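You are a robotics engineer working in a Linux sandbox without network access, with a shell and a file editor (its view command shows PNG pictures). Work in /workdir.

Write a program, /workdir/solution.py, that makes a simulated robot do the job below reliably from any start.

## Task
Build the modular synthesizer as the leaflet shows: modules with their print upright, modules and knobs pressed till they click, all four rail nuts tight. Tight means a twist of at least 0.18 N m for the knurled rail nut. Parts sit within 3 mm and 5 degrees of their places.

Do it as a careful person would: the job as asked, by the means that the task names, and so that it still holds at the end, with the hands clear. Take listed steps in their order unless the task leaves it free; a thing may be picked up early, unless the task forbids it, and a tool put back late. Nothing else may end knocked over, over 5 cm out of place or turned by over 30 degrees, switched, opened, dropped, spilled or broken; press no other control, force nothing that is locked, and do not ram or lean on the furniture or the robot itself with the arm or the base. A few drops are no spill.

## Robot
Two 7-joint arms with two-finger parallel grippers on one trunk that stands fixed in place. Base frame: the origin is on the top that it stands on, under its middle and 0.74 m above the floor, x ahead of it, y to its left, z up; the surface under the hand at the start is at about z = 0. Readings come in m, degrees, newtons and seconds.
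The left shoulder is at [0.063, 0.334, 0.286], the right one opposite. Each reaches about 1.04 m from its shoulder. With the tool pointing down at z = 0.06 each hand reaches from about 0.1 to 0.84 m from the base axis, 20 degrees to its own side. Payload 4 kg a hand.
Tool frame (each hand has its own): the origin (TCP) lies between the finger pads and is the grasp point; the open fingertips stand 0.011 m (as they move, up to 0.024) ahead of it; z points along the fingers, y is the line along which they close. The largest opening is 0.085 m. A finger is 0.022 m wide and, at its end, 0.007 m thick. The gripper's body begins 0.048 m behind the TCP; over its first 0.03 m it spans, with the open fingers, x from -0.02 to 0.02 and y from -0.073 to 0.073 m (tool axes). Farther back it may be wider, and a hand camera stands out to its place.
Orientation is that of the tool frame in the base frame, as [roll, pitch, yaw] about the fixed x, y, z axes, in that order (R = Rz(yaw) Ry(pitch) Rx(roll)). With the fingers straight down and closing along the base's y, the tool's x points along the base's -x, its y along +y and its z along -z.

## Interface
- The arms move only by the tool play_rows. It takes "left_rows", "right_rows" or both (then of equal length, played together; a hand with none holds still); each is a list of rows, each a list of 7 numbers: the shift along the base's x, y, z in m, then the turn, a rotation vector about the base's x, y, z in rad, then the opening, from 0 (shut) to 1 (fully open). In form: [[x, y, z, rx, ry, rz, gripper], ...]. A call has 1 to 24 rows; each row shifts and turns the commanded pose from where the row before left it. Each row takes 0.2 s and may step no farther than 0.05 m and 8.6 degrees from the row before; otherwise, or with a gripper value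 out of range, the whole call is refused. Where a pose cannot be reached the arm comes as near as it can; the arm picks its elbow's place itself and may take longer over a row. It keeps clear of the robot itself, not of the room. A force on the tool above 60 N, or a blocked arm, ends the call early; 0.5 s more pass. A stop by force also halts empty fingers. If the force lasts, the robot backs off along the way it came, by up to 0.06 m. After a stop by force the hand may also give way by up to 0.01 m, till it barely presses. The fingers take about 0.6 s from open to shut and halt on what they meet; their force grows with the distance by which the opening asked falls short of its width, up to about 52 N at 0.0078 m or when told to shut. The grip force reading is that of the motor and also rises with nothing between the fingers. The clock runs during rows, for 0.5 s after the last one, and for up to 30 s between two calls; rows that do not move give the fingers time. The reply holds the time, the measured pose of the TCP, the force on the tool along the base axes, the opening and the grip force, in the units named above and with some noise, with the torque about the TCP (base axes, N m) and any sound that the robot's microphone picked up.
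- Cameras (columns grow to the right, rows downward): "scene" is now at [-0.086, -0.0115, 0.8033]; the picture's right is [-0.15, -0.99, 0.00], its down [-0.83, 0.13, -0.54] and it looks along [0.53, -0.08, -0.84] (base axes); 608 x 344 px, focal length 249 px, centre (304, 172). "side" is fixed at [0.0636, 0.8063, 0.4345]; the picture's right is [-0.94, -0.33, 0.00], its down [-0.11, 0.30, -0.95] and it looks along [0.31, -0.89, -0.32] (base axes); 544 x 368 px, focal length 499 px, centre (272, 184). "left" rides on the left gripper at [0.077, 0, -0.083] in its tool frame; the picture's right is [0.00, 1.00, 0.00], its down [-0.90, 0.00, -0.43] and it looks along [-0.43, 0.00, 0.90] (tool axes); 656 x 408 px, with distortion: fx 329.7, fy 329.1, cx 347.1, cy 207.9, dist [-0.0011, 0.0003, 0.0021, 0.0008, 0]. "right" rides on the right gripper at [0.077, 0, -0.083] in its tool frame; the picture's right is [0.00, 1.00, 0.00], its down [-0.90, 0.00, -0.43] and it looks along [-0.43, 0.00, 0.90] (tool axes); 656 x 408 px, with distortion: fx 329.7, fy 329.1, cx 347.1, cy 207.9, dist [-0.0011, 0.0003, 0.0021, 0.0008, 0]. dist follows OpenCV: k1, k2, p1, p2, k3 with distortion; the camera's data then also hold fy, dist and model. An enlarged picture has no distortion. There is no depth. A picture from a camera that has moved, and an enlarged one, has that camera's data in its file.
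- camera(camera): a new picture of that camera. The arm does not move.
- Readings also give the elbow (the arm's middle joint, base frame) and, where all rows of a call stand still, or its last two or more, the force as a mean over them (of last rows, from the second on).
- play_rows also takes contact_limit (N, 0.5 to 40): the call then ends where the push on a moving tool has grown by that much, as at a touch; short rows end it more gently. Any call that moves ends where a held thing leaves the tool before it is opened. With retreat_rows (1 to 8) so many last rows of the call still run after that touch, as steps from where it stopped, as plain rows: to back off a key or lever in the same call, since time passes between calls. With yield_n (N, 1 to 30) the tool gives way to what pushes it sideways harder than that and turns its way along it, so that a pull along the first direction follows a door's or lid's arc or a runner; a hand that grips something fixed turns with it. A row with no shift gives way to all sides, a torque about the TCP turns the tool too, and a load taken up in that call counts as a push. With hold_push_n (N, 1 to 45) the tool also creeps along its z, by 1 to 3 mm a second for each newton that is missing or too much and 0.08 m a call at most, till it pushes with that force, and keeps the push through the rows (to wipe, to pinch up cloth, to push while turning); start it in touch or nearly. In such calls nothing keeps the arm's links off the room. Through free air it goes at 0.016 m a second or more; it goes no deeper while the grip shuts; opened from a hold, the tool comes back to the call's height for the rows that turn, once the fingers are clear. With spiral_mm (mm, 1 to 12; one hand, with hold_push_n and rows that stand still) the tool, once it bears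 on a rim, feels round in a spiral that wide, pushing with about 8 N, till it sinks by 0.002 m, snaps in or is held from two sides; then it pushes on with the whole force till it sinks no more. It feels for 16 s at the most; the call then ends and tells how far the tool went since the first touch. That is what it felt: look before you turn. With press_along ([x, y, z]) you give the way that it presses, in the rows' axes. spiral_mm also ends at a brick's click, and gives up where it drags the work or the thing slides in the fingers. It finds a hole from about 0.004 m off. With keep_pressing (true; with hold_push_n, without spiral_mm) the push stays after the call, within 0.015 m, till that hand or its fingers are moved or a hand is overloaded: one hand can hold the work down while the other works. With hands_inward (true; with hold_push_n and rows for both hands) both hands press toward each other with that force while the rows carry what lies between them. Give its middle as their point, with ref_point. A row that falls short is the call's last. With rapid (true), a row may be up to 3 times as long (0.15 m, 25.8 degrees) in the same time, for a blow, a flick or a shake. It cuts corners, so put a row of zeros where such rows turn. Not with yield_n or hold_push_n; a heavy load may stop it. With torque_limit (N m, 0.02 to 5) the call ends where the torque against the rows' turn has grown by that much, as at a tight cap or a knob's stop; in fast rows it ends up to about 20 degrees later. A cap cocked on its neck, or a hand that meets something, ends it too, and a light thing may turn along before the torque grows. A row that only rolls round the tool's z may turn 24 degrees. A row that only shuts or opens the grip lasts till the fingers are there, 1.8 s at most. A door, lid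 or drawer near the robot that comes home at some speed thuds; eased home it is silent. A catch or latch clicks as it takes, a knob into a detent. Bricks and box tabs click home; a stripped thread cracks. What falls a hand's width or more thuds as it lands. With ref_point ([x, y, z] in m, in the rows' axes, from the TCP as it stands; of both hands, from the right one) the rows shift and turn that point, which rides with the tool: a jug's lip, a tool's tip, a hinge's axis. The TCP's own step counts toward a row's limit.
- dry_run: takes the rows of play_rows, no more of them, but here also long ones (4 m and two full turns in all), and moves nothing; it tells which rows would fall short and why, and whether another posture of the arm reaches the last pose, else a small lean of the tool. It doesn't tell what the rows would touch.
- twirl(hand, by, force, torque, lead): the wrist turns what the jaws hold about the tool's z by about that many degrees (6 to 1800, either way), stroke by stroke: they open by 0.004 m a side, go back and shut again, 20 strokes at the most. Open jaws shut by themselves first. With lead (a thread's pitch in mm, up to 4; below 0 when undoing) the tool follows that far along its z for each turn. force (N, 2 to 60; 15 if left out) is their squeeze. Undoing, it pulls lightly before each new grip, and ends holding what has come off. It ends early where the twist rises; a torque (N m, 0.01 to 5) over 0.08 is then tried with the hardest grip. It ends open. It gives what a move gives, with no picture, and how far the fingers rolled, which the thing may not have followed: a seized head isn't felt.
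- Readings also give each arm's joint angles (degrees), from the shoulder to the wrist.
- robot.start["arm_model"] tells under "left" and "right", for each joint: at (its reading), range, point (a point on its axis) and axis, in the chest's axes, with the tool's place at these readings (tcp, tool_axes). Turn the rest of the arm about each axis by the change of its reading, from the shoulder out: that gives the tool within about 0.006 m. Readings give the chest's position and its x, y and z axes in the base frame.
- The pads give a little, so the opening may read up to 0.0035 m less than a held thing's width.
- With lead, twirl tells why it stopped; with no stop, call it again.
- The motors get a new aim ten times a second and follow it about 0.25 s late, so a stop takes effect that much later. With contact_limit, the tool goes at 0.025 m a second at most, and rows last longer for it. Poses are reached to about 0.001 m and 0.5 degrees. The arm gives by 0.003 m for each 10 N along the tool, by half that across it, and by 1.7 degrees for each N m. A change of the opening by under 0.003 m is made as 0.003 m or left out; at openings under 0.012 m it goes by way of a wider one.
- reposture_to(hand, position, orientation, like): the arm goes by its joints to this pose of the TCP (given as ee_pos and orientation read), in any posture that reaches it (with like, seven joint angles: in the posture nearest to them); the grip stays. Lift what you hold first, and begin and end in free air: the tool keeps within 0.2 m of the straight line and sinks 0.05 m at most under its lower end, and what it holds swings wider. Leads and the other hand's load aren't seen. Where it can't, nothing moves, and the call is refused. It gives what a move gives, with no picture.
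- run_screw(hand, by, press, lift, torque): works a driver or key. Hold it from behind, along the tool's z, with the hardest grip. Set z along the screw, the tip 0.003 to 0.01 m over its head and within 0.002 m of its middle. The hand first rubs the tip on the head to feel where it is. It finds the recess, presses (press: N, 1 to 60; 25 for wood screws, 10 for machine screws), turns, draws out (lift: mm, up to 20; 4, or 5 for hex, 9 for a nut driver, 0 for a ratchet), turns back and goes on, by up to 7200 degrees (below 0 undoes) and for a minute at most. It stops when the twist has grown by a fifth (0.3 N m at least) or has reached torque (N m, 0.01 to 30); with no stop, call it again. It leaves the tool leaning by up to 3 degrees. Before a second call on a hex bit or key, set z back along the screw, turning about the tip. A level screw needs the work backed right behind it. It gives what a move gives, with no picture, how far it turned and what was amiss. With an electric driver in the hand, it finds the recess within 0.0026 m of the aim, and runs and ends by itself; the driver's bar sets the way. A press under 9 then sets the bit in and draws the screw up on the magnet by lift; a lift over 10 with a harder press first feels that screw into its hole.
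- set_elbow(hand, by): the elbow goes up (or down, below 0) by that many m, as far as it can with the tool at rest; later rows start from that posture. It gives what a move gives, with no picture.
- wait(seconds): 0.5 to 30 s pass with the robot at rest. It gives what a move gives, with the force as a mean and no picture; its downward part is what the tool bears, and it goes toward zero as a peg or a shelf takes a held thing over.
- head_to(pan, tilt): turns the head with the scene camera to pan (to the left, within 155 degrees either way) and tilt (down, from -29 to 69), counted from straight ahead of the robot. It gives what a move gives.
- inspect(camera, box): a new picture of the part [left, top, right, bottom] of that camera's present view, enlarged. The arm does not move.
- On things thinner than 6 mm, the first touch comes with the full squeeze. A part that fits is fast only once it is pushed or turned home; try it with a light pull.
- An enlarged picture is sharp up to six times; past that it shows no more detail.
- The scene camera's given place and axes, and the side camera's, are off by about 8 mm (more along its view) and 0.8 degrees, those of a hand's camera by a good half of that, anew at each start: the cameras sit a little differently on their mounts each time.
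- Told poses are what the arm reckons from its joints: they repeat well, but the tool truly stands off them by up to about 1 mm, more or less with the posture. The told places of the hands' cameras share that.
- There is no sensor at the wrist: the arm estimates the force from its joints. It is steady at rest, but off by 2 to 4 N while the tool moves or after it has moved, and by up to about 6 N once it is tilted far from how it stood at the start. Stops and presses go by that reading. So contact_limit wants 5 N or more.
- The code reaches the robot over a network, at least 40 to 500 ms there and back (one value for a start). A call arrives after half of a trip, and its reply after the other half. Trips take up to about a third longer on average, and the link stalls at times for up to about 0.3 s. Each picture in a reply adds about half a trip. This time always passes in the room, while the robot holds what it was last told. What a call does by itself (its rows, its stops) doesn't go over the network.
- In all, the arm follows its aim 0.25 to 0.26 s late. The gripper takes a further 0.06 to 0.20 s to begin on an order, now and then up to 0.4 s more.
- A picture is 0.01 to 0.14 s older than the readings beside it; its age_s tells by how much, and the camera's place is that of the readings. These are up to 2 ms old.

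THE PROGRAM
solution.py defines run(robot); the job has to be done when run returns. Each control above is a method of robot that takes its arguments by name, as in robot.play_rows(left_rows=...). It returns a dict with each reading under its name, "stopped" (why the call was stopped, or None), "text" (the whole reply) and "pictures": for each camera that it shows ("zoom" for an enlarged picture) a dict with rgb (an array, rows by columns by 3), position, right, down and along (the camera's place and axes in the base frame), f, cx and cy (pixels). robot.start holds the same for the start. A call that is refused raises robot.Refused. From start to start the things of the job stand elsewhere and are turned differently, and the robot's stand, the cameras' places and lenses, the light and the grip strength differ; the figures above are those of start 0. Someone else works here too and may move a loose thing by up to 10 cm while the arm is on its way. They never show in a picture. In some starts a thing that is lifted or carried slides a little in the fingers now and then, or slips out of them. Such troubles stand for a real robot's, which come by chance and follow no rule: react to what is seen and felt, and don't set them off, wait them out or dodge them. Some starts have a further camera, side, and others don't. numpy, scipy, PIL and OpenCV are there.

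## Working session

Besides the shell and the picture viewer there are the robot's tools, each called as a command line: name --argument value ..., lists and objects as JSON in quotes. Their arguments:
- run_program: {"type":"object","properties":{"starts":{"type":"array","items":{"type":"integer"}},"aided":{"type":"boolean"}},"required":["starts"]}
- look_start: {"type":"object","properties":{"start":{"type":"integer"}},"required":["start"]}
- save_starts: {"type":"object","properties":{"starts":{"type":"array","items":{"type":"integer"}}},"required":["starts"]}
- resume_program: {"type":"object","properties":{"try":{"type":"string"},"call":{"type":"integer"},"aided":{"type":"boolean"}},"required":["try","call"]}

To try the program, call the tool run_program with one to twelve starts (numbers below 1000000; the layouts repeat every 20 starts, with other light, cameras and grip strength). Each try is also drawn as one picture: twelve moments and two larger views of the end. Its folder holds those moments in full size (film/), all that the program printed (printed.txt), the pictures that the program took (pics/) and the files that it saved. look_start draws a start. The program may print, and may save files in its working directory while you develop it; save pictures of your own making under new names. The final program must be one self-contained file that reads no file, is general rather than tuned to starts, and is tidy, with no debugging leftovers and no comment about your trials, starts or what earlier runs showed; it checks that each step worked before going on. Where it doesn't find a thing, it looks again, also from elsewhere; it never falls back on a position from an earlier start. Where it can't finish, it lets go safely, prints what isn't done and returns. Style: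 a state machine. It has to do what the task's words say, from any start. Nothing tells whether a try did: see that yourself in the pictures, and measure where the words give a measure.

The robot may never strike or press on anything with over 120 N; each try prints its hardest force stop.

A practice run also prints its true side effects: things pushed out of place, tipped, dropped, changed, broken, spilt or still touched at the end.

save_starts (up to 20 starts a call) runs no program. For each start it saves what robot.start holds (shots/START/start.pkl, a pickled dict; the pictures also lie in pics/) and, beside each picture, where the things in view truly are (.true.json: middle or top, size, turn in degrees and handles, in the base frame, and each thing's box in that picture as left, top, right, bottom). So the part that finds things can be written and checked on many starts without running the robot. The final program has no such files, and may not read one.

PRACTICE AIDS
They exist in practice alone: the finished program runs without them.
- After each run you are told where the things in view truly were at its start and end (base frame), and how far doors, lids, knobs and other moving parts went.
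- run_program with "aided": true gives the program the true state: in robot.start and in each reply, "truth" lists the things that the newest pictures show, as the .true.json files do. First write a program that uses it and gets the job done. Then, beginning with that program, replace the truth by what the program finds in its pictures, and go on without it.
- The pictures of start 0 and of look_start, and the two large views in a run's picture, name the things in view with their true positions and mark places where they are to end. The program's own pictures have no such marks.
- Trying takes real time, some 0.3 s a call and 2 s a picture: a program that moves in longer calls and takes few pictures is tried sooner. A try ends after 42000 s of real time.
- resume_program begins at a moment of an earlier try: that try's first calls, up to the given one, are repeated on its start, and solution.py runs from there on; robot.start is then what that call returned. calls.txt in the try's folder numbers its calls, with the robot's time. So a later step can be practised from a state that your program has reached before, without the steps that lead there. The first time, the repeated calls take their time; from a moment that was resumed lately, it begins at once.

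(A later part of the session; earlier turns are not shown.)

```bash
cd /workdir; cat src/c_*.py
```

```text
# ---------------------------------------------------------------- the parts
# Each part's frame lies in the middle of its underside. For the case, the modules and the rails x runs
# along the row of modules; y points to the top of the print, and on a knob it is the pointer's way.

MAT_TOP = 0.011
CASE_RAIL_TOP, DECK, STUD_TOP = 0.0445, 0.0465, 0.070
STUD_X, STUD_Y = 0.141, 0.0606
PANEL_TOP, PANEL_HALF, HANDLE_TOP, SHAFT_LENGTH, KNOB_GAP = 0.028, 0.0642, 0.048, 0.013, 0.0014
GOLD, WOOD = np.array([0.7, 0.4, -0.6]), np.array([0.8, 0.0, -0.8])
GREY, METAL = (0.42, 0.42, 0.43), (0.85, 0.85, 0.85)
SLOT_EDGES = (np.cumsum([0, 12, 8, 11, 10, 9]) - 25) * 0.00508
SLOTS = (SLOT_EDGES[:-1] + SLOT_EDGES[1:]) / 2


class Hold:
    """A way to pinch a part at one of its points: `grip` is the tool's pose in the part's frame.

    The fingers close along `closing` and lean about it; the point lies `depth` behind their tips and
    `across` from their middle. Only a straight hold is used to fit a part.
    """

    def __init__(self, point, closing, width, room, depth, lean=0.0, across=0.0, cost=0.0, straight=True):
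        ahead = turn(closing, lean) @ -Z
        side = np.cross(closing, ahead)
        self.point, self.width, self.opening, self.cost = np.array(point, float), width, width + room, cost
        self.straight = straight and lean == 0
        self.grip = frame(np.array([side, closing, ahead]).T,
                          self.point + ahead * (depth - fingertip(width)) - side * across)


class Part:
    """What all parts have in common.

    Of the heights over its place, a part is looked at from `overlook`, is still free at `entry`, and first
    bears between the two of `bearing` when it goes in rightly.
    """

    symmetry = (0,)
    settles = 0
    lying_height = None
    swing = 0
    play = (0.0001, 0.0002, 0, 0, 0, 0)

    def shape(self, spacing=0.008):
        return np.vstack([block.surface(spacing) for block in self.blocks])

    def is_at(self, pose, goal):
        misses = np.linalg.norm(apply(pose, self.marks)[:, None] - apply(goal, self.marks), axis=-1).min(axis=1)
        return misses.max() < 0.003 and tilt_of(pose) < 5

    def in_doubt(self, fit):
        """Tells whether a fit from one picture needs a second one."""
        return False

    def rested(self, views, fit, blockers, floors):
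        """The fit with the part standing flat on a floor, where it nearly does."""
        rise = min((floor - fit.pose[2, 3] for floor in floors), key=abs)
        if tilt_of(fit.pose) > 3 or abs(rise) > 0.003:
            return fit
        return fit_pose(views, self.edges, shifted(upright(fit.pose), rise * Z), (0.003, 0.003, 0, 0, 0, self.swing),
                        blockers, (0.003, 0.002, 0.001, 0.0006))

    def refine(self, view, pose, blockers=(), reach=0.006):
        """The pose in one more picture, where it is nearly known."""
        pose = search_pose([view], self.edges, pose, reach, self.swing, blockers)
        pivot = frame(None, apply(pose, self.middle))
        return fit_about([view], self.edges, pose, pivot, (0.003, 0.003, 0, 0, 0, self.swing), blockers,
                         (0.002, 0.001, 0.0006))

    def in_hand(self, view, grip, hold):
        """The pose of a held part; it counts as slid or swung between the pads only where that clearly fits better."""
        pose = view.tool @ inverse(grip)
        pivot = frame(view.tool[:3, :3], apply(pose, hold.point))
        kept = fit_about([view], self.edges, pose, pivot, self.play, (), (0.0015, 0.001, 0.0006))
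        starts = [(0, 0, 0)] if kept.share > 0.65 else itertools.product((0, -0.005, 0.005), (0, 0.005), (0, -14, 14))
        fits = []
        for x, z, angle in starts:
            start = pivot @ frame(turn(Y, angle), (x, 0, z))
            fits.append(fit_about([view], self.edges, start @ inverse(pivot) @ pose, start,
                                  (0.003, 0.0003, 0.003, 0, 6, self.play[5])))
        slid = max(fits, key=lambda fit: fit.share)
        slide, sight = apply(slid.pose, hold.point) - pivot[:3, 3], unit(pivot[:3, 3] - view.eye)
        clear = (np.linalg.norm(np.cross(slide, sight)) > 0.0008 or abs(slide @ sight) > 0.008
                 or tilt_of(inverse(pose) @ slid.pose) > 3.5)
        return slid if clear and slid.share > kept.share + 0.08 else kept


class Module(Part):
    """A panel with a handle, jacks and shafts, on a dark body."""

    middle = np.array([0, 0, PANEL_TOP])
    reach, swing, distance = 0.075, 3, 0.27
    overlook, entry, bearing = 0.06, 0.032, (-0.004, 0.019)
    marks = np.array([(0, -0.05, 0), (0, 0.05, 0)])

    def __init__(self, name, slot, colour, shafts):
        self.name, self.slot, self.colour = f"{name} module", slot, colour
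        self.half = (SLOT_EDGES[slot + 1] - SLOT_EDGES[slot]) / 2 - 0.0002
        self.shafts = (0.036, -0.036)[:shafts]
        rows = (0.0115,) if shafts == 2 else (0.0115, -0.028, -0.043)
        self.jacks = [(x, y) for x in (-0.01, 0.01) for y in rows]
        self.blocks = [centred_box(self.half - 0.003, 0.05, 0, PANEL_TOP - 0.002),
                       centred_box(self.half, PANEL_HALF, PANEL_TOP - 0.002, PANEL_TOP),
                       centred_box(0.011, 0.00375, PANEL_TOP, HANDLE_TOP)]
        self.blocks += [Drum(0.003, PANEL_TOP, PANEL_TOP + SHAFT_LENGTH, flat(0, y)) for y in self.shafts]

    def edges(self, eye):
        edges = rectangle(-self.half, self.half, -PANEL_HALF, PANEL_HALF, PANEL_TOP, ANY, 0.004)
        for x, y in self.jacks:
            edges += circle(x, y, PANEL_TOP + 0.0015, 0.00145, DARK, 12) + circle(x, y, PANEL_TOP + 0.001, 0.004, ANY, 10)
        return edges[~self.blocks[2].hides(eye, edges.points)]

    def holds(self, pose, tight=False):
        point = (0, 0, PANEL_TOP + 0.013)
        return [Hold(point, sign * axis, width, 0.014, 0.008 - abs(lean) / 8000, lean, 0, cost, straight=cost == 0)
                for axis, width, cost in ((Y, 0.0075, 0), (X, 0.022, 1.5)) for sign in (1, -1)
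                for lean in (0, -10, 10, -20, 20, -30, 30)]

    def likeness(self, rgb):
        tint = np.float32(self.colour) - np.float32(np.mean(self.colour))
        return rgb @ tint / (rgb.max(axis=2) + 0.15) if np.ptp(tint) > 0.2 else rgb.min(axis=2)

    def has_colour(self, view, pose):
        panel = apply(pose, [(x, y, PANEL_TOP) for x in (-0.015, 0.015) for y in (-0.055, -0.02, 0.022, 0.055)])
        seen = view.sees(panel)
        if seen.mean() < 0.6:
            return False
        colour = np.median(view.colours(panel[seen]), axis=0)
        return self is min(MODULES, key=lambda module: angle_between(module.colour, colour))

    def sightings(self, view, centre, radius, floor=MAT_TOP):
        patches = [(-self.half - 0.012, self.half + 0.012, -0.076, 0.076, 0.0),
                   (-self.half, self.half, -PANEL_HALF, PANEL_HALF, 1.0)]
        found = match_patches(view, self.likeness(view.rgb), patches, floor + PANEL_TOP, centre, radius, 0.004,
                              range(0, 180, 6))
        found = [(score, flat(x, y, floor, yaw)) for score, x, y, yaw in found if score > 0.62]
        return [(score, pose) for score, pose in found if self.has_colour(view, pose)]

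    def measure(self, views, guess, blockers, floors):
        fits = []
        for half_turn in (0, 180):
            pose = search_pose(views[:1], self.edges, guess @ flat(0, 0, 0, half_turn), 0.012, 8, blockers, 0.012)
            fits.append(fit_pose(views, self.edges, pose, (0.01, 0.01, 0.01, 15, 15, 6), blockers,
                                 (0.006, 0.004, 0.002, 0.001, 0.0006)))
        return self.rested(views, max(fits, key=lambda fit: fit.share), blockers, floors)


MODULES = [Module("oscillator", 0, (0.78, 0.2, 0.16), 2), Module("wobbler", 1, (0.88, 0.72, 0.16), 1),
           Module("filter", 2, (0.2, 0.36, 0.72), 2), Module("envelope", 3, (0.17, 0.55, 0.27), 2),
           Module("output", 4, (0.88, 0.86, 0.8), 1)]


class Rail(Part):
    """A bright bar with a hole near each end."""

    name = "clamp rail"
    half_length, half_width, height = 0.151, 0.0076, 0.011
    middle = np.array([0, 0, height])
    reach, swing, distance = 0.155, 1, 0.3
    symmetry, play = (0, 180), (0.0002, 0.0003, 0, 0, 0, 0.1)
    overlook, entry, bearing = 0.039, 0.0275, (-0.004, 0.002)
    marks = np.array([(-STUD_X, 0, 0), (STUD_X, 0, 0)])
    blocks = [centred_box(half_length, half_width, 0, height)]

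    def edges(self, eye):
        edges = Edges()
        for side in (-1, 1):
            x, y = side * self.half_length, side * self.half_width
            flank_shows, end_shows = side * eye[1] > self.half_width, side * eye[0] > self.half_length
            edges += line((-x, y, self.height), (x, y, self.height), side * Y, ANY if flank_shows else BRIGHT, 0.005)
            edges += line((x, -y, self.height), (x, y, self.height), side * X, ANY if end_shows else BRIGHT, 0.002)
            edges += circle(side * STUD_X, 0, self.height, 0.00355, ANY, 24)
        return edges

    def holds(self, pose, tight=False):
        """Best held where one hole lies under the camera."""
        holds = []
        for x, sign, (room, depth, cost) in itertools.product((-0.074, -0.024, 0.024, 0.074), (1, -1),
                                                              ((0.011, 0.0035, 0), (0.007, 0.0015, 3))):
            hold = Hold((x, 0, self.height / 2), sign * Y, 2 * self.half_width, room, depth, cost=cost)
            hold.straight = hold.point @ hold.grip[:3, 0] > 0.07
            hold.cost += 0 if hold.straight else 10 * abs(x)
            holds.append(hold)
        return holds

    def sightings(self, view, centre, radius, floor=MAT_TOP):
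        patches = [(-0.163, 0.163, -0.019, 0.019, 0.0),
                   (-self.half_length, self.half_length, -self.half_width, self.half_width, 1.0)]
        found = match_patches(view, view.rgb.min(axis=2), patches, floor + self.height, centre, radius, 0.004,
                              range(0, 180, 2), 4)
        return [(score, flat(x, y, floor, yaw)) for score, x, y, yaw in found if score > 0.65]

    def measure(self, views, guess, blockers, floors):
        """Tries the rail flat on each floor; only two pictures tell whether one end is raised."""
        middle = apply(guess, self.middle)
        sight = (middle - views[0].eye) / (middle - views[0].eye)[2]
        slopes = (0,) if len(views) == 1 else (0, -3, 3, -7, 7, -12, 12)
        fits = []
        for floor, slope, along in itertools.product(floors, slopes, (0, -0.025, 0.025)):
            rotation = turn(Z, yaw_of(guess)) @ turn(Y, slope)
            top = floor + self.height + self.half_length * abs(rotation[2, 0])
            pose = frame(rotation, middle + sight * (top - middle[2]) - rotation @ (self.middle + along * X))
            pose = search_pose(views, self.edges, pose, 0.014, 3, blockers)
            slack = (0.005, 0.005, 0.005, 0.5, 3, 3) if slope else (0.005, 0.005, 0, 0, 0, 3)
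            fit = fit_pose(views, self.edges, pose, slack, blockers, (0.004, 0.002, 0.001, 0.0006))
            fits.append((fit.share + 0.04 * (slope == 0), fit))
            if fit.share > 0.95:
                break
        return max(fits, key=lambda entry: entry[0])[1]

    def in_doubt(self, fit):
        return fit.share < 0.85


def directions(count):
    """Unit vectors spread evenly over the sphere, straight up among them."""
    z = np.linspace(1, -1, count)
    around = np.arange(count) * np.pi * (3 - np.sqrt(5))
    return np.stack([np.sqrt(1 - z * z) * np.cos(around), np.sqrt(1 - z * z) * np.sin(around), z], axis=1)


def about_axis(axis):
    """A rotation whose z is that axis; its x is level."""
    x = unit(np.cross(axis, Z)) if np.hypot(*axis[:2]) > 1e-6 else X
    return np.array([x, np.cross(axis, x), axis]).T


class RoundPart(Part):
    """A small turned part, made of drums (radius, bottom, top), with circles on its end faces."""

    reach, distance = 0.018, 0.22
    marks = np.zeros((1, 3))
    symmetry = tuple(range(0, 360, 10))

    def __init__(self, drums, faces, tint):
        self.drums, self.faces, self.tint = drums, faces, tint
        self.blocks = [Drum(*drum) for drum in drums]
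        self.height = drums[-1][2]
        self.middle = np.array([0, 0, self.height / 2])

    def edges(self, eye):
        edges = Edges()
        for radius, bottom, top in self.drums:
            if np.hypot(*eye[:2]) > radius:
                for side in (-1, 1):
                    outward = turn(Z, heading(eye) + side * np.degrees(np.arccos(radius / np.hypot(*eye[:2]))))[:, 0]
                    edges += line(radius * outward + bottom * Z, radius * outward + top * Z, outward, self.tint, 0.0015)
            for z, facing in ((bottom, -1), (top, 1)):
                rim = circle(0, 0, z, radius, self.tint, 32)
                near = np.sum((eye - rim.points) * rim.outward, axis=1) > 0
                rim.outward = rim.outward + facing * Z
                edges += rim[~near if (eye[2] - z) * facing > 0 else near]
        sight = edges.points[:, None] + unit(eye - edges.points)[:, None] * np.linspace(-0.024, 0.024, 25)[:, None]
        edges = edges[np.all([block.distance(sight).min(axis=1) > -0.0003 for block in self.blocks], axis=0)]
        for radius, z, facing, tint, count in self.faces:
            if unit(eye - z * Z)[2] * facing > 0.15:
                edges += circle(0, 0, z, radius, tint, count)
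        return edges

    def holds(self, pose, tight=False):
        """Pinches across the part's axis; in a tight spot also shallow ones and those near the fingers' edge."""
        point, stands = self.pinch_height * Z, abs(pose[2, 2]) > np.cos(np.radians(4))
        level = pose[:3, :3].T @ unit(np.cross(pose[:3, 2], Z))
        closings = circle(0, 0, 0, 1, ANY, 36).points if stands else (level, -level)
        offsets = (0,) if stands and not tight else (0, -0.003, 0.003, -0.006, 0.006)
        depths = (self.pinch_depth, 0.005, 0.0035) + ((0.0015, -0.0007) if tight and stands else ())
        holds = []
        for closing, lean in itertools.product(closings, range(-180, 180, 12 if stands else 6)):
            ahead = pose[:3, :3] @ turn(closing, lean) @ -Z
            if angle_between(ahead, -Z) < (38 if stands else 62):
                holds += [Hold(point, closing, self.width, 0.009, depth, lean, across, 120 * abs(across) + 1.5 * rank,
                               straight=abs(across) < 0.004 and rank < 2)
                          for rank, depth in enumerate(depths) for across in offsets]
        return holds

    def outline(self, view, pose, origin, zoom, size):
        """A small picture of the part's shape, with its middle at the origin."""
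        image = np.zeros((size, size), np.float32)
        for radius, bottom, top, value in self.shades(view, pose):
            points = np.vstack([circle(0, 0, z, radius, ANY, 20).points for z in (bottom, top)])
            pixels = (view.project(apply(pose, points)) - origin) * zoom + (size - 1) / 2
            cv2.fillConvexPoly(image, cv2.convexHull(np.int32(pixels * 16)), value, cv2.LINE_8, 4)
        return cv2.GaussianBlur(image, (0, 0), 0.7)

    def shades(self, view, pose):
        return [(*drum, 1.0) for drum in self.drums]

    def edge_scores(self, view, pose, origin, zoom, maps, size):
        """How well the part's edges lie on those of a picture, for each shift of it."""
        edges = self.edges(apply(inverse(pose), view.eye)).moved(pose)
        pixels = view.project(edges.points)
        along = view.project(edges.points + 1e-4 * edges.along) - pixels
        bins = np.rint(np.arctan2(along[:, 0], -along[:, 1]) / np.pi * len(maps)).astype(int) % len(maps)
        corners = np.clip(np.rint((pixels - origin) * zoom).astype(int) + size // 2, 0, size - 1)
        span = maps.shape[1] - size + 1
        return np.mean([maps[k, y:y + span, x:x + span] for k, (x, y) in zip(bins, corners)], axis=0)

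    def guesses(self, views, middle, height, rises, axes, count):
        """The poses near a place whose shape and edges are most like what the pictures show."""
        cell, size, margin = 0.001, 41, 24
        ticks = np.arange(-16, 17) * cell
        sight = (middle - views[0].eye) / (middle - views[0].eye)[2]
        middle = middle + sight * (height - middle[2])
        square = np.stack(np.meshgrid(ticks, ticks, 0), axis=-1).reshape(-1, 3)
        places = np.vstack([middle + sight * rise + square for rise in rises])
        crops = []
        for view in views:
            origin, zoom = view.project(middle), 1 / (cell * view.scale(middle))
            steps = np.arange(-(size // 2) - margin, size // 2 + margin + 1) / zoom
            pixels = origin + np.stack(np.meshgrid(steps, steps), axis=-1)
            crop = view.sample(pixels, cv2.GaussianBlur(self.likeness(view.rgb), (0, 0), 0.5 / zoom))
            index = np.clip(np.rint((view.project(places) - origin) * zoom).astype(int) + margin, 0, 2 * margin)
            crops.append((view, origin, zoom, crop, sharp_edges(view, pixels, 0.8 / zoom, 12), index))
        ranked = []
        for axis in axes:
            pose = frame(about_axis(axis), middle - axis * self.height / 2)
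            scores = np.mean([(cv2.matchTemplate(crop, self.outline(view, pose, origin, zoom, size), cv2.TM_CCOEFF_NORMED)
                               + 2 * self.edge_scores(view, pose, origin, zoom, maps, size))[index[:, 1], index[:, 0]]
                              for view, origin, zoom, crop, maps, index in crops], axis=0) / 2
            ranked.append((scores.max(), shifted(pose, places[np.argmax(scores)] - middle)))
        best = []
        for score, pose in sorted(ranked, key=lambda entry: -entry[0]):
            if len(best) < count and all(angle_between(pose[:3, 2], other[:3, 2]) > 20 for _, other in best):
                best.append((score, pose))
        return best

    def in_doubt(self, fit):
        return tilt_of(fit.pose) > 3

    def measure(self, views, guess, blockers, floors):
        """Tries the part standing and lying on each floor, and leaning anyhow. Hidden edges count as missing."""
        middle = apply(guess, self.middle)
        rises = sorted(np.arange(-6, 7) * 0.002, key=abs)
        ways = [((middle[2], rises, directions(200), 6), (0.003, 0.003, 0.003, 12, 12, 0), 0.0)]
        for floor in floors:
            ways.append(((floor + self.height / 2, [0], [Z], 1), (0.002, 0.002, 0.001, 1.5, 1.5, 0), 0.15))
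            ways.append(((floor + self.lying_height, [0], circle(0, 0, 0, 1, ANY, 48).points, 8),
                         (0.002, 0.001, 0.002, 2, 8, 0), 0.08))
        fits = []
        for search, slack, favour in ways:
            for score, pose in self.guesses(views, middle, *search):
                fit = fit_pose(views, self.edges, pose, slack, (), (0.003, 0.002, 0.001, 0.0006))
                fits.append((fit.share + score + favour, fit))
        return self.rested(views, max(fits, key=lambda entry: entry[0])[1], (), floors)


def spots(view, feature, z, centre, radius, inner, outer, least):
    """Places at height z where a feature is greater in a small disc than in nearly all of a ring round it."""
    cell = 0.001
    steps = np.arange(-int(radius / cell), int(radius / cell) + 1) * cell
    x, y = np.meshgrid(steps + centre[0], steps + centre[1])
    grid = np.stack([x, y, 0 * x + z], axis=-1)
    blur = max(0.5 * cell * view.scale((*centre, z)), 0.3)
    image = view.sample(view.project(grid), cv2.GaussianBlur(feature, (0, 0), blur))
    u, v = np.meshgrid(*[np.arange(-int(outer[1] / cell), int(outer[1] / cell) + 1) * cell] * 2)
    distance, sector = np.hypot(u, v), np.floor(np.arctan2(v, u) / (np.pi / 4)) % 8
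    masks = [distance <= inner] + [(distance >= outer[0]) & (distance <= outer[1]) & (sector == k) for k in range(8)]
    disc, *ring = [cv2.filter2D(image, -1, np.float32(mask / mask.sum())) for mask in masks]
    scores = ndimage.uniform_filter(disc - np.sort(ring, axis=0)[-2], 3)
    peaks = (scores == ndimage.maximum_filter(scores, 21)) & (scores > least)
    return [(float(score), place) for score, place in zip(scores[peaks], grid[peaks])
            if view.sees(place + circle(0, 0, 0, outer[0], ANY, 8).points).all()]


class Nut(RoundPart):
    """An orange knurled wheel on a collar."""

    name = "rail nut"
    settles, lying_height = 18, 0.0127
    overlook, entry, bearing = 0.033, 0.016, (0.002, 0.0088)
    width, pinch_height, pinch_depth = 0.0256, 0.01, 0.007

    def __init__(self):
        super().__init__([(0.0066, 0, 0.0047), (0.01265, 0.0047, 0.015)],
                         [(0.0032, 0.015, 1, DARK, 20), (0.0032, 0, -1, DARK, 12), (0.0066, 0, -1, ANY, 20)],
                         np.array([0.3, -0.3, -0.9]))

    def edges(self, eye):
        edges = super().edges(eye)
        edges.tint[edges.points[:, 2] > self.height - 1e-6] = ANY
        return edges

    @staticmethod
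    def likeness(rgb):
        red, green, blue = np.moveaxis(rgb, 2, 0)
        measures = ((red - 2 * blue) / (red + 0.03) - 0.15) / 0.4, (0.8 - green / (red + 0.01)) / 0.1, \
            ((green - blue) / (red + 0.03) - 0.08) / 0.1
        return np.prod(np.clip(measures, 0, 1), axis=0)

    def sightings(self, view, centre, radius, floor=MAT_TOP):
        found = spots(view, self.likeness(view.rgb), floor + 0.009, centre, radius, 0.008, (0.02, 0.024), 0.45)
        return [(score, flat(*(place - self.middle))) for score, place in found]


class Knob(RoundPart):
    """A black ribbed knob with a cream cap, on which a pale line is the pointer."""

    name = "knob"
    settles, lying_height = 27, 0.0095
    overlook, entry, bearing = 0.032, 0.015, (-0.003, 0.005)
    width, pinch_height, pinch_depth = 0.0194, 0.0115, 0.007
    cap = 0.0069

    def __init__(self):
        super().__init__([(0.01045, 0, 0.003), (0.0097, 0.003, 0.0147), (0.00905, 0.0147, 0.0163)],
                         [(self.cap, 0.017, 1, BRIGHT, 36), (0.0031, 0, -1, DARK, 16)], DARK)
        self.height, self.middle = 0.017, np.array([0, 0, 0.0085])

    @staticmethod
    def likeness(rgb):
        return -np.log(np.maximum(rgb[..., 0] - 0.5 * rgb[..., 2], 0) + 0.06)

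    def shades(self, view, pose):
        shades = super().shades(view, pose)
        if (view.eye - apply(pose, self.height * Z)) @ pose[:3, 2] > 0:
            shades.append((self.cap, self.height, self.height, 0.4 - 0.9 * max(pose[2, 2], 0)))
        return shades

    def sightings(self, view, centre, radius, floor=MAT_TOP):
        light = np.log(view.rgb.max(axis=2) + 0.04)
        size = int(0.05 * view.scale((*centre, floor))) | 1
        around = cv2.medianBlur(np.uint8(view.rgb.max(axis=2) * 255), min(size, 151)).astype(np.float32) / 255
        dark = np.clip((np.log(around + 0.04) - light - 0.3) / 0.5, 0, 1)
        caps = spots(view, light, floor + 0.014, centre, radius, 0.0045, (0.0076, 0.0096), 0.5)
        blots = spots(view, dark, floor + 0.006, centre, radius, 0.011, (0.017, 0.021), 0.2)
        found = [(0.85 * score, flat(*(place - self.middle))) for score, place in blots if score > 0.45]
        for score, place in caps:
            blot = max([0] + [s for s, p in blots if np.hypot(*(p - place)[:2]) < 0.014])
            found.append((0.45 + 0.2 * score + 0.5 * blot, flat(*(place - self.height * Z))))
        return found

    def turned_to_pointer(self, view, pose):
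        """The pose with y along the pointer, or None where the picture does not show it."""
        angles = np.radians(np.arange(0, 360, 2))
        ring = np.stack([-np.sin(angles), np.cos(angles), 0 * angles], axis=1)
        points = apply(pose, np.linspace(0.0025, 0.0058, 10)[:, None, None] * ring + self.height * Z)
        if unit(view.eye - pose[:3, 3]) @ pose[:3, 2] < 0.5:
            return None
        blue = view.colours(points)[..., 2]
        blue = ndimage.gaussian_filter1d(blue - ndimage.median_filter(blue, (1, 35), mode="wrap"), 2.5, axis=1, mode="wrap")
        profile = np.percentile(blue, 35, axis=0)
        best = int(np.argmax(profile))
        rest = np.roll(profile, -best)[15:-15]
        if profile[best] < max(0.006, 2.5 * rest.max()):
            return None
        near = np.arange(-6, 7)
        weights = np.maximum(profile[(best + near) % len(profile)] - profile[best] / 3, 0)
        return pose @ flat(0, 0, 0, 2 * (best + near @ weights / weights.sum()))


RAIL, NUT, KNOB = Rail(), Nut(), Knob()


class Place:
    """Where a part belongs, in the case's frame, and how far it has got there."""

    def __init__(self, part, pose, label):
        self.part, self.pose, self.label = part, pose, label
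        self.filled = self.fast = False
        self.turns = 0.0


class Case:
    """The case with the parts that are fitted so far. Its places are listed in the leaflet's order."""

    half_length, half_width = 0.166, 0.072

    def __init__(self):
        self.pose = np.eye(4)
        seat = DECK - PANEL_TOP
        self.places = [Place(module, flat(SLOTS[module.slot], 0, seat), module.name) for module in MODULES]
        sides = ((-1, "lower"), (1, "upper"))
        self.places += [Place(RAIL, flat(0, side * STUD_Y, DECK), f"{name} rail") for side, name in sides]
        self.places += [Place(NUT, flat(end * STUD_X, side * STUD_Y, DECK + RAIL.height), f"{name} {hand} rail nut")
                        for side, name in sides for end, hand in ((-1, "left"), (1, "right"))]
        self.places += [Place(KNOB, flat(SLOTS[module.slot], y, DECK + KNOB_GAP),
                              f"{'upper' if y > 0 else 'lower'} knob of the {module.name}")
                        for module in MODULES for y in module.shafts]
        self.own_blocks = [centred_box(0.0012, 0.052, 0, 0.0424, x) for x in SLOT_EDGES[1:-1]]
        self.own_edges = Edges()
        for side in (-1, 1):
            self.own_blocks += [centred_box(0.127, 0.0083, 0, CASE_RAIL_TOP, y=side * STUD_Y),
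                                centred_box(0.0127, 0.069, 0, DECK, x=side * 0.1398),
                                centred_box(0.0066, self.half_width, 0, 0.0457, x=side * 0.1594)]
            self.own_blocks += [Drum(0.003, DECK, STUD_TOP, flat(side * STUD_X, y)) for y in (-STUD_Y, STUD_Y)]
            inner, outer = sorted((side * 0.0524, side * 0.0691))
            self.own_edges += rectangle(-0.1268, 0.1268, inner, outer, CASE_RAIL_TOP, BRIGHT, 0.005)
            self.own_edges += line((side * 0.1525, -0.055, 0.0457), (side * 0.1525, 0.055, 0.0457), -side * X, WOOD, 0.005)
            for x in SLOT_EDGES[1:-1] + side * 0.0016:
                self.own_edges += line((x, -0.05, 0.0424), (x, 0.05, 0.0424), side * X, BRIGHT, 0.008)
            for x in SLOTS + side * 0.003:
                self.own_edges += line((x, -0.028, 0.0182), (x, 0.028, 0.0182), side * X, GOLD, 0.008)

    def open_places(self, part=None):
        return [place for place in self.places if not place.filled and part in (None, place.part)]

    def fitted_blocks(self):
        return [block.moved(place.pose) for place in self.places if place.filled for block in place.part.blocks]

    def blocks(self):
        """All of its blocks, in the base frame."""
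        body = centred_box(self.half_length, self.half_width, 0, 0.0424)
        return [block.moved(self.pose) for block in [body] + self.own_blocks + self.fitted_blocks()]

    def edges(self, eye):
        edges = self.own_edges
        for place in self.places[:len(MODULES)]:
            if place.filled:
                edges += place.part.edges(apply(inverse(place.pose), eye)).moved(place.pose)
        for block in self.fitted_blocks():
            edges = edges[~block.hides(eye, edges.points)]
        return edges

    def outline(self):
        return apply(self.pose, centred_box(self.half_length, self.half_width, 0.04, 0.05).surface(0.02))

    def shows_fitted(self, view, place, goal):
        """Tells whether a picture shows the part of a place at that pose."""
        others = [block.moved(self.pose @ other.pose) for other in self.places[self.places.index(place) + 1:]
                  if other.filled for block in other.part.blocks]
        fit = fit_pose([view], place.part.edges, goal, (0.001, 0.001, 0, 0, 0, 0.2), others, (0.002, 0.001, 0.0006))
        return fit.share > 0.4 and place.part.is_at(fit.pose, goal)

    def patches(self):
        """The case from above, as coloured rectangles (x0, x1, y0, y1, colour)."""
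        patches = [(-0.174, 0.174, -0.08, 0.08, GREY), (-0.166, 0.166, -0.072, 0.072, (0.7, 0.42, 0.22)),
                   (-0.153, 0.153, -0.072, 0.072, (0.22, 0.21, 0.22)), (-0.127, 0.127, -0.069, 0.069, METAL),
                   (-0.127, 0.127, -0.052, 0.052, (0.08, 0.15, 0.1))]
        patches += [(x - 0.002, x + 0.002, -0.052, 0.052, (0.5, 0.5, 0.5)) for x in SLOT_EDGES[1:-1]]
        for place in self.places:
            x, y = place.pose[:2, 3]
            if place.filled and place.part in MODULES:
                patches.append((x - place.part.half, x + place.part.half, -PANEL_HALF, PANEL_HALF, place.part.colour))
            elif place.filled and place.part is RAIL:
                patches.append((-RAIL.half_length, RAIL.half_length, y - RAIL.half_width, y + RAIL.half_width, METAL))
        return patches

    def spot(self, view, centre, radius, cell=0.004):
        """Its rough pose in a picture, both ways round."""
        found = match_patches(view, view.rgb, self.patches(), MAT_TOP + CASE_RAIL_TOP, centre, radius, cell,
                              range(0, 360, 4), 1)
        return [flat(x, y, MAT_TOP, yaw + half_turn) for _, x, y, yaw in found for half_turn in (0, 180)]

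    def refine(self, view, pose, blockers=(), reach=0.005, swing=0.7):
        pose = search_pose([view], self.edges, pose, reach, swing, blockers)
        return fit_pose([view], self.edges, pose, (0.003, 0.003, 0.001, 0.15, 0.15, 1), blockers)
```

```bash
cd /workdir; cat src/b_*.py; cat w/snap.py w/lg.sh w/sub.py
```

```text
# ---------------------------------------------------------------- pictures


class View:
    """One picture with the place of its camera and the blocks that hide things from it."""

    def __init__(self, picture, pose, blockers=()):
        self.rgb = picture["rgb"].astype(np.float32) / 255
        self.height, self.width = self.rgb.shape[:2]
        self.focal = np.array([picture["f"], picture.get("fy", picture["f"])], float)
        self.centre = np.array([picture["cx"], picture["cy"]], float) - 0.5
        self.pose = pose
        self.blockers = list(blockers)

    @property
    def eye(self):
        return self.pose[:3, 3]

    def project(self, points, pose=None):
        local = apply(inverse(self.pose if pose is None else pose), points)
        return local[..., :2] / np.maximum(local[..., 2:], 1e-3) * self.focal + self.centre

    def ray(self, pixels):
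        slope = (np.asarray(pixels, float) - self.centre) / self.focal
        return unit(np.concatenate([slope, np.ones_like(slope[..., :1])], axis=-1) @ self.pose[:3, :3].T)

    def on_plane(self, pixels, z):
        ray = self.ray(pixels)
        return self.eye + ray * (z - self.eye[2]) / np.minimum(ray[..., 2:], -1e-3)

    def scale(self, point):
        """Pixels for each metre at that point."""
        return self.focal[0] / max((np.asarray(point) - self.eye) @ self.pose[:3, 2], 1e-3)

    def sees(self, points, blockers=(), margin=2):
        pixels = self.project(points)
        seen = np.all((pixels > margin) & (pixels < np.array([self.width, self.height]) - 1 - margin), axis=-1)
        for box in itertools.chain(self.blockers, blockers):
            seen &= ~box.hides(self.eye, points)
        return seen

    def sample(self, pixels, image=None):
        image = self.rgb if image is None else image
        pixels = np.asarray(pixels, np.float32)
        rows = pixels.reshape(-1, pixels.shape[-2], 2)
        values = cv2.remap(image, rows, None, cv2.INTER_LINEAR, borderMode=cv2.BORDER_REPLICATE)
        return values.reshape(pixels.shape[:-1] + image.shape[2:])

    def colours(self, points):
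        return self.sample(self.project(points))


def sharp_edges(view, pixels, reach, bins):
    """For each of some directions across an edge, how clear an edge lies within reach of these pixels."""
    light = np.log(cv2.GaussianBlur(view.rgb, (0, 0), 1.2) + 0.1)
    right, down = (cv2.Sobel(light, -1, dx, 1 - dx, scale=1 / 8) for dx in (1, 0))
    maps = []
    for angle in np.arange(bins) * np.pi / bins:
        cos, sin = np.float32(np.cos(angle)), np.float32(np.sin(angle))
        strength = np.maximum(np.abs(cos * right + sin * down) - 2 * np.abs(cos * down - sin * right), 0).max(axis=2)
        maps.append(view.sample(pixels, cv2.dilate(strength / (strength + 0.025), np.ones((int(2 * reach) | 1,) * 2))))
    return np.array(maps)


BRIGHT = np.array([1.0, 1.0, 1.0]) / 3
DARK = -BRIGHT
ANY = np.zeros(3)


class Edges:
    """Points on the edges of a part, each with its direction, its way out and the tint that lies inside."""

    def __init__(self, points=(), along=(), outward=(), tint=()):
        self.points, self.along, self.outward, self.tint = (
            np.asarray(a, float).reshape(-1, 3) for a in (points, along, outward, tint))

    def __len__(self):
        return len(self.points)

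    def __add__(self, other):
        return Edges(*(np.vstack([getattr(self, k), getattr(other, k)])
                       for k in ("points", "along", "outward", "tint")))

    def __getitem__(self, keep):
        return Edges(self.points[keep], self.along[keep], self.outward[keep], self.tint[keep])

    def moved(self, pose):
        rotation = pose[:3, :3].T
        return Edges(apply(pose, self.points), self.along @ rotation, self.outward @ rotation, self.tint)


def line(a, b, outward, tint, spacing=0.003):
    a, b = np.array(a, float), np.array(b, float)
    count = max(6, int(np.linalg.norm(b - a) / spacing))
    points = a + np.linspace(0.08, 0.92, count)[:, None] * (b - a)
    return Edges(points, [unit(b - a)] * count, [outward] * count, [tint] * count)


def circle(x, y, z, radius, tint, count=16):
    angles = np.arange(count) * 2 * np.pi / count
    outward = np.stack([np.cos(angles), np.sin(angles), 0 * angles], axis=1)
    return Edges(np.array([x, y, z]) + radius * outward, np.cross(Z, outward), outward, [tint] * count)


def rectangle(x0, x1, y0, y1, z, tint, spacing=0.003):
    return (line((x0, y0, z), (x1, y0, z), -Y, tint, spacing) + line((x0, y1, z), (x1, y1, z), Y, tint, spacing)
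            + line((x0, y0, z), (x0, y1, z), -X, tint, spacing) + line((x1, y0, z), (x1, y1, z), X, tint, spacing))


class Trace:
    """How much a picture looks like each of some edges, along short lines across them."""

    STEP = 0.5

    def __init__(self, view, edges, pose, reach):
        self.view, self.edges = view, edges
        placed = edges.moved(pose)
        self.base = view.project(placed.points)
        along = unit(view.project(placed.points + 1e-4 * placed.along) - self.base)
        normal = along[:, ::-1] * [1, -1]
        side = np.sum(normal * (view.project(placed.points + 1e-4 * placed.outward) - self.base), axis=1)
        self.normal = normal * np.where(side < 0, -1, 1)[:, None]
        self.scale = view.scale(placed.points.mean(axis=0))
        count = int(max(reach * self.scale, 2.5) / self.STEP) + 3
        self.offsets = np.arange(-count, count + 1) * self.STEP
        across = self.base[:, None] + self.offsets[None, :, None] * self.normal[:, None]
        colours = np.mean([view.sample(across + k * along[:, None]) for k in (-1.5, -0.5, 0.5, 1.5)], axis=0)
        fall = -ndimage.gaussian_filter1d(colours, 1.6, axis=1, order=1, mode="nearest") / self.STEP
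        plain = ~edges.tint.any(axis=1)
        strength = np.einsum("nkc,nc->nk", fall, edges.tint)
        strength[plain] = np.linalg.norm(fall[plain], axis=2) / np.sqrt(3)
        light = ndimage.uniform_filter1d(colours.mean(axis=2), 35, axis=1, mode="nearest")
        self.strength = np.maximum(strength, 0) / (light + 0.2)

    def offset_of(self, pixels):
        return np.sum((pixels - self.base) * self.normal, axis=-1)

    def support(self, offsets, step):
        """The summed likeness where the edges would lie at these offsets (one row for each guess)."""
        wide = ndimage.maximum_filter1d(self.strength, max(5, int(step * self.scale / self.STEP) | 1), axis=1)
        likeness = np.pad(wide / (wide + 0.08), ((0, 0), (1, 1)))
        index = np.clip(np.rint((offsets - self.offsets[0]) / self.STEP).astype(int) + 1, 0, len(self.offsets) + 1)
        return likeness[np.arange(len(self.edges)), index].sum(axis=-1)

    def peaks(self):
        """The offset of the best edge on each line, and whether there is one."""
        inner = self.strength[:, 1:-1]
        is_peak = (inner >= self.strength[:, :-2]) & (inner > self.strength[:, 2:])
        nearness = 1 - 0.5 * (self.offsets[1:-1] / self.offsets[-1]) ** 2
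        index = np.argmax(inner * is_peak * nearness, axis=1)
        rows = np.arange(len(index))
        before, top, after = (self.strength[rows, index + k] for k in range(3))
        found = is_peak[rows, index] & (top > 0.02)
        part = 0.5 * (before - after) / np.minimum(before - 2 * top + after, -1e-9)
        return self.offsets[index + 1] + self.STEP * np.clip(part, -1, 1), found


def traces_for(views, model, pose, reach, blockers=()):
    """Traces of the edges that each view shows of a model: a function from the eye's place to edges."""
    traces = []
    for view in views:
        edges = model(apply(inverse(pose), view.eye))
        edges = edges[view.sees(apply(pose, edges.points), blockers, margin=5)]
        if len(edges) >= 6:
            traces.append(Trace(view, edges, pose, reach))
    return traces


def search_pose(views, model, pose, reach, swing, blockers=(), rise=0.0):
    """The shift (up to reach, and rise in height) and turn (up to swing) that lays a model best on the pictures."""
    sight = pose[:3, 3] - views[0].eye
    radius = np.linalg.norm(model(apply(inverse(pose), views[0].eye)).points[:, :2], axis=1).max()
    step = max(reach / 14, 1.5 / views[0].scale(pose[:3, 3]))
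    shifts = np.arange(-int(reach / step), int(reach / step) + 1) * step
    angles = np.linspace(-swing, swing, 2 * int(np.ceil(np.radians(swing) * radius / step / 1.5)) + 1)
    guesses = np.stack(np.meshgrid(shifts, shifts, angles), axis=-1).reshape(-1, 3)

    def moved(start, guess):
        return frame(turn(Z, guess[2]) @ start[:3, :3], start[:3, 3] + [guess[0], guess[1], 0])

    best = (-1.0, pose)
    for height in np.linspace(-rise, rise, 2 * int(np.ceil(rise / 0.004)) + 1):
        start = shifted(pose, sight * height / sight[2])
        support, count = np.zeros(len(guesses)), 0
        for trace in traces_for(views, model, start, 1.3 * reach + np.radians(swing) * radius, blockers):
            slopes = [trace.offset_of(trace.view.project(apply(moved(start, small), trace.edges.points))) / small.sum()
                      for small in np.diag([1e-4, 1e-4, 0.05])]
            support += trace.support(guesses @ np.array(slopes), step)
            count += len(trace.edges)
        support = support / max(count, 1) - 0.02 * np.hypot(*guesses.T[:2]) / reach - 0.01 * np.abs(guesses[:, 2]) / (swing + 1e-6)
        if count and support.max() > best[0]:
            best = (support.max(), moved(start, guesses[np.argmax(support)]))
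    return best[1]


class Fit:
    """A fitted pose, the share of the expected edges that were found there, and how far it may be off."""

    def __init__(self, pose, share=0.0, doubt=np.inf):
        self.pose, self.share, self.doubt = pose, share, doubt


def robust(misses, width):
    return misses / (1 + (misses / width) ** 2) ** 0.45


def fit_pose(views, model, pose, slack, blockers=(), reaches=(0.002, 0.001, 0.0006)):
    """Moves a model till its edges lie on those of the pictures.

    slack: how far the pose may give along and about its own axes (three lengths, three angles).
    """
    slack = np.maximum(np.concatenate([slack[:3], np.radians(slack[3:])]), 1e-7)
    change = np.zeros(6)
    for reach in reaches:
        traces = traces_for(views, model, pose @ nudge(change * slack), reach, blockers)
        if not traces:
            return Fit(pose)
        peaks = [trace.peaks() for trace in traces]

        def misses(change):
            placed = pose @ nudge(change * slack)
            return np.concatenate([(t.offset_of(t.view.project(apply(placed, t.edges.points))) - offsets)[found]
                                   for t, (offsets, found) in zip(traces, peaks)])

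        width = max(0.7, 0.3 * reach * traces[0].scale)
        result = least_squares(lambda c: np.concatenate([robust(misses(c), width), c]), change, max_nfev=25)
        change = result.x
    close = np.abs(misses(change)) < max(1.2, 0.0003 * traces[0].scale)
    spread = np.sqrt(np.diag(np.linalg.inv(result.jac.T @ result.jac))) * slack
    return Fit(pose @ nudge(change * slack), close.sum() / sum(len(t.edges) for t in traces), spread[:2].max())


def fit_about(views, model, pose, pivot, slack, blockers=(), reaches=(0.003, 0.002, 0.001, 0.0006)):
    """As fit_pose, with the slack along and about the axes of another frame."""
    local = inverse(pivot) @ pose
    fit = fit_pose(views, lambda eye: model(apply(inverse(local), eye)).moved(local), pivot, slack, blockers, reaches)
    return Fit(fit.pose @ local, fit.share, fit.doubt)


def paint(patches, cell):
    """A picture of coloured rectangles with the frame's origin in its middle; rows run along y."""
    half = np.ceil(np.abs(np.array([p[:4] for p in patches])).max(axis=0)[[1, 3]] / cell - 0.5).astype(int)
    fine = 4
    x, y = np.meshgrid(*[((np.arange((2 * h + 1) * fine) + 0.5) / fine - h - 0.5) * cell for h in half])
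    image = np.zeros(x.shape + np.shape(patches[0][4]), np.float32) + np.float32(patches[0][4])
    for x0, x1, y0, y1, colour in patches:
        image[(x >= x0) & (x <= x1) & (y >= y0) & (y <= y1)] = colour
    return cv2.resize(image, tuple(2 * half + 1), interpolation=cv2.INTER_AREA)


def match_patches(view, image, patches, z, centre, radius, cell, yaws, count=3):
    """The best places in an image of the view for a pattern that lies level at height z: (score, x, y, yaw)."""
    pattern = paint(patches, cell)
    half = np.array(pattern.shape[1::-1]) // 2
    blur = 0.4 * cell * view.scale((*centre, z))
    image = cv2.GaussianBlur(image, (0, 0), max(blur, 0.3))
    steps = int(radius / cell)
    x, y = np.meshgrid(*[np.arange(-steps - h, steps + h + 1) * cell for h in half])
    grid = np.stack([x, y, 0 * x], axis=-1)
    inner = grid[half[1]:-half[1], half[0]:-half[0]]
    found = []
    for yaw in yaws:
        pose = flat(*centre, z, yaw)
        scores = cv2.matchTemplate(view.sample(view.project(apply(pose, grid)), image), pattern, cv2.TM_CCOEFF_NORMED)
        peaks = (scores == ndimage.maximum_filter(scores, 7)) & (scores > 0.25)
        places = apply(pose, inner[peaks])
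        keep = view.sees(places)
        found += [(float(s), p[0], p[1], yaw) for s, p in zip(scores[peaks][keep], places[keep])]
    best = []
    for guess in sorted(found, reverse=True):
        if all(np.hypot(guess[1] - b[1], guess[2] - b[2]) > 0.03 for b in best):
            best.append(guess)
        if len(best) == count:
            break
    return best


import pickle as _pk, io as _io, zlib as _zl
_G=globals()
class _P(_pk.Pickler):
    def persistent_id(self,o):
        if isinstance(o,Part): return ('part',o.name)
        if isinstance(o,State): return ('state',o.name)
        if isinstance(o,type) and _G.get(o.__name__) is o and o.__name__ in ('Job','Rig','Hand','Bench','Case','Planner','Thing','Place','Hold','Box','Drum','Edges','Relief','View','Fit','Plan'): return ('class',o.__name__)
        if o is self.robot: return ('robot',0)
        if isinstance(o,np.ndarray) and o.dtype==np.uint8 and o.ndim==3: return ('zeros',o.shape)
class _U(_pk.Unpickler):
    def persistent_load(self,k):
        if k[0]=='part': return {p.name:p for p in MODULES+[RAIL,NUT,KNOB]}[k[1]]
        if k[0]=='state': return State[k[1]]
        if k[0]=='class': return _G[k[1]]
        if k[0]=='zeros': return np.zeros(k[1],np.uint8)
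        return self.robot
def dump_job(job,state,n,path='jobs.pkl'):
    b=_io.BytesIO(); p=_P(b,4); p.robot=job.rig.robot; p.dump((job,state))
    with open(path,'ab') as f: _pk.dump((n,state.name,_zl.compress(b.getvalue(),1)),f)
def list_jobs(d):
    out=[]; f=open(d+'/jobs.pkl','rb')
    while True:
        try: out.append(_pk.load(f))
        except Exception: return out
def load_job(d,n,state=None,robot=None):
    J=[j for j in list_jobs(d) if j[0]<=n and state in (None,j[1])]; j=[x for x in J if x[0]==J[-1][0]][0]
    u=_U(_io.BytesIO(_zl.decompress(j[2]))); u.robot=robot
    job,st=u.load(); return job,st,j[0]
#!/bin/bash
# lg.sh RUN 'awk-start-regex' lines : brief log
grep -v -e take_in -e set_e0 -e "'hold_push_n': 3" -e 'refine case' -e '^RECOVER' -e '^PLAN' -e '^CHECK' -e '^APPROACH' -e '^GRASP' /workdir/runs/$1/log.txt | awk "/$2/{f=1} f" | head -${3:-100} | sed -e "s/the commanded pose is now the measured one//" -e "s/'hold_push_n'/push/" -e "s/'contact_limit'/lim/" -e 's/ real [0-9]*//' -e 's/stopped in row//' | cut -c1-${4:-200}
def sub(f,a,b,n=1):
    f=f if '/' in f else [x for x in __import__('glob').glob('/workdir/src/%s_*.py'%f)][0]
    s=open(f).read(); assert s.count(a)>=1,('MISSING',f,a[:80]); assert n==0 or s.count(a)==1,('MANY',f,a[:80]); open(f,'w').write(s.replace(a,b))
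```

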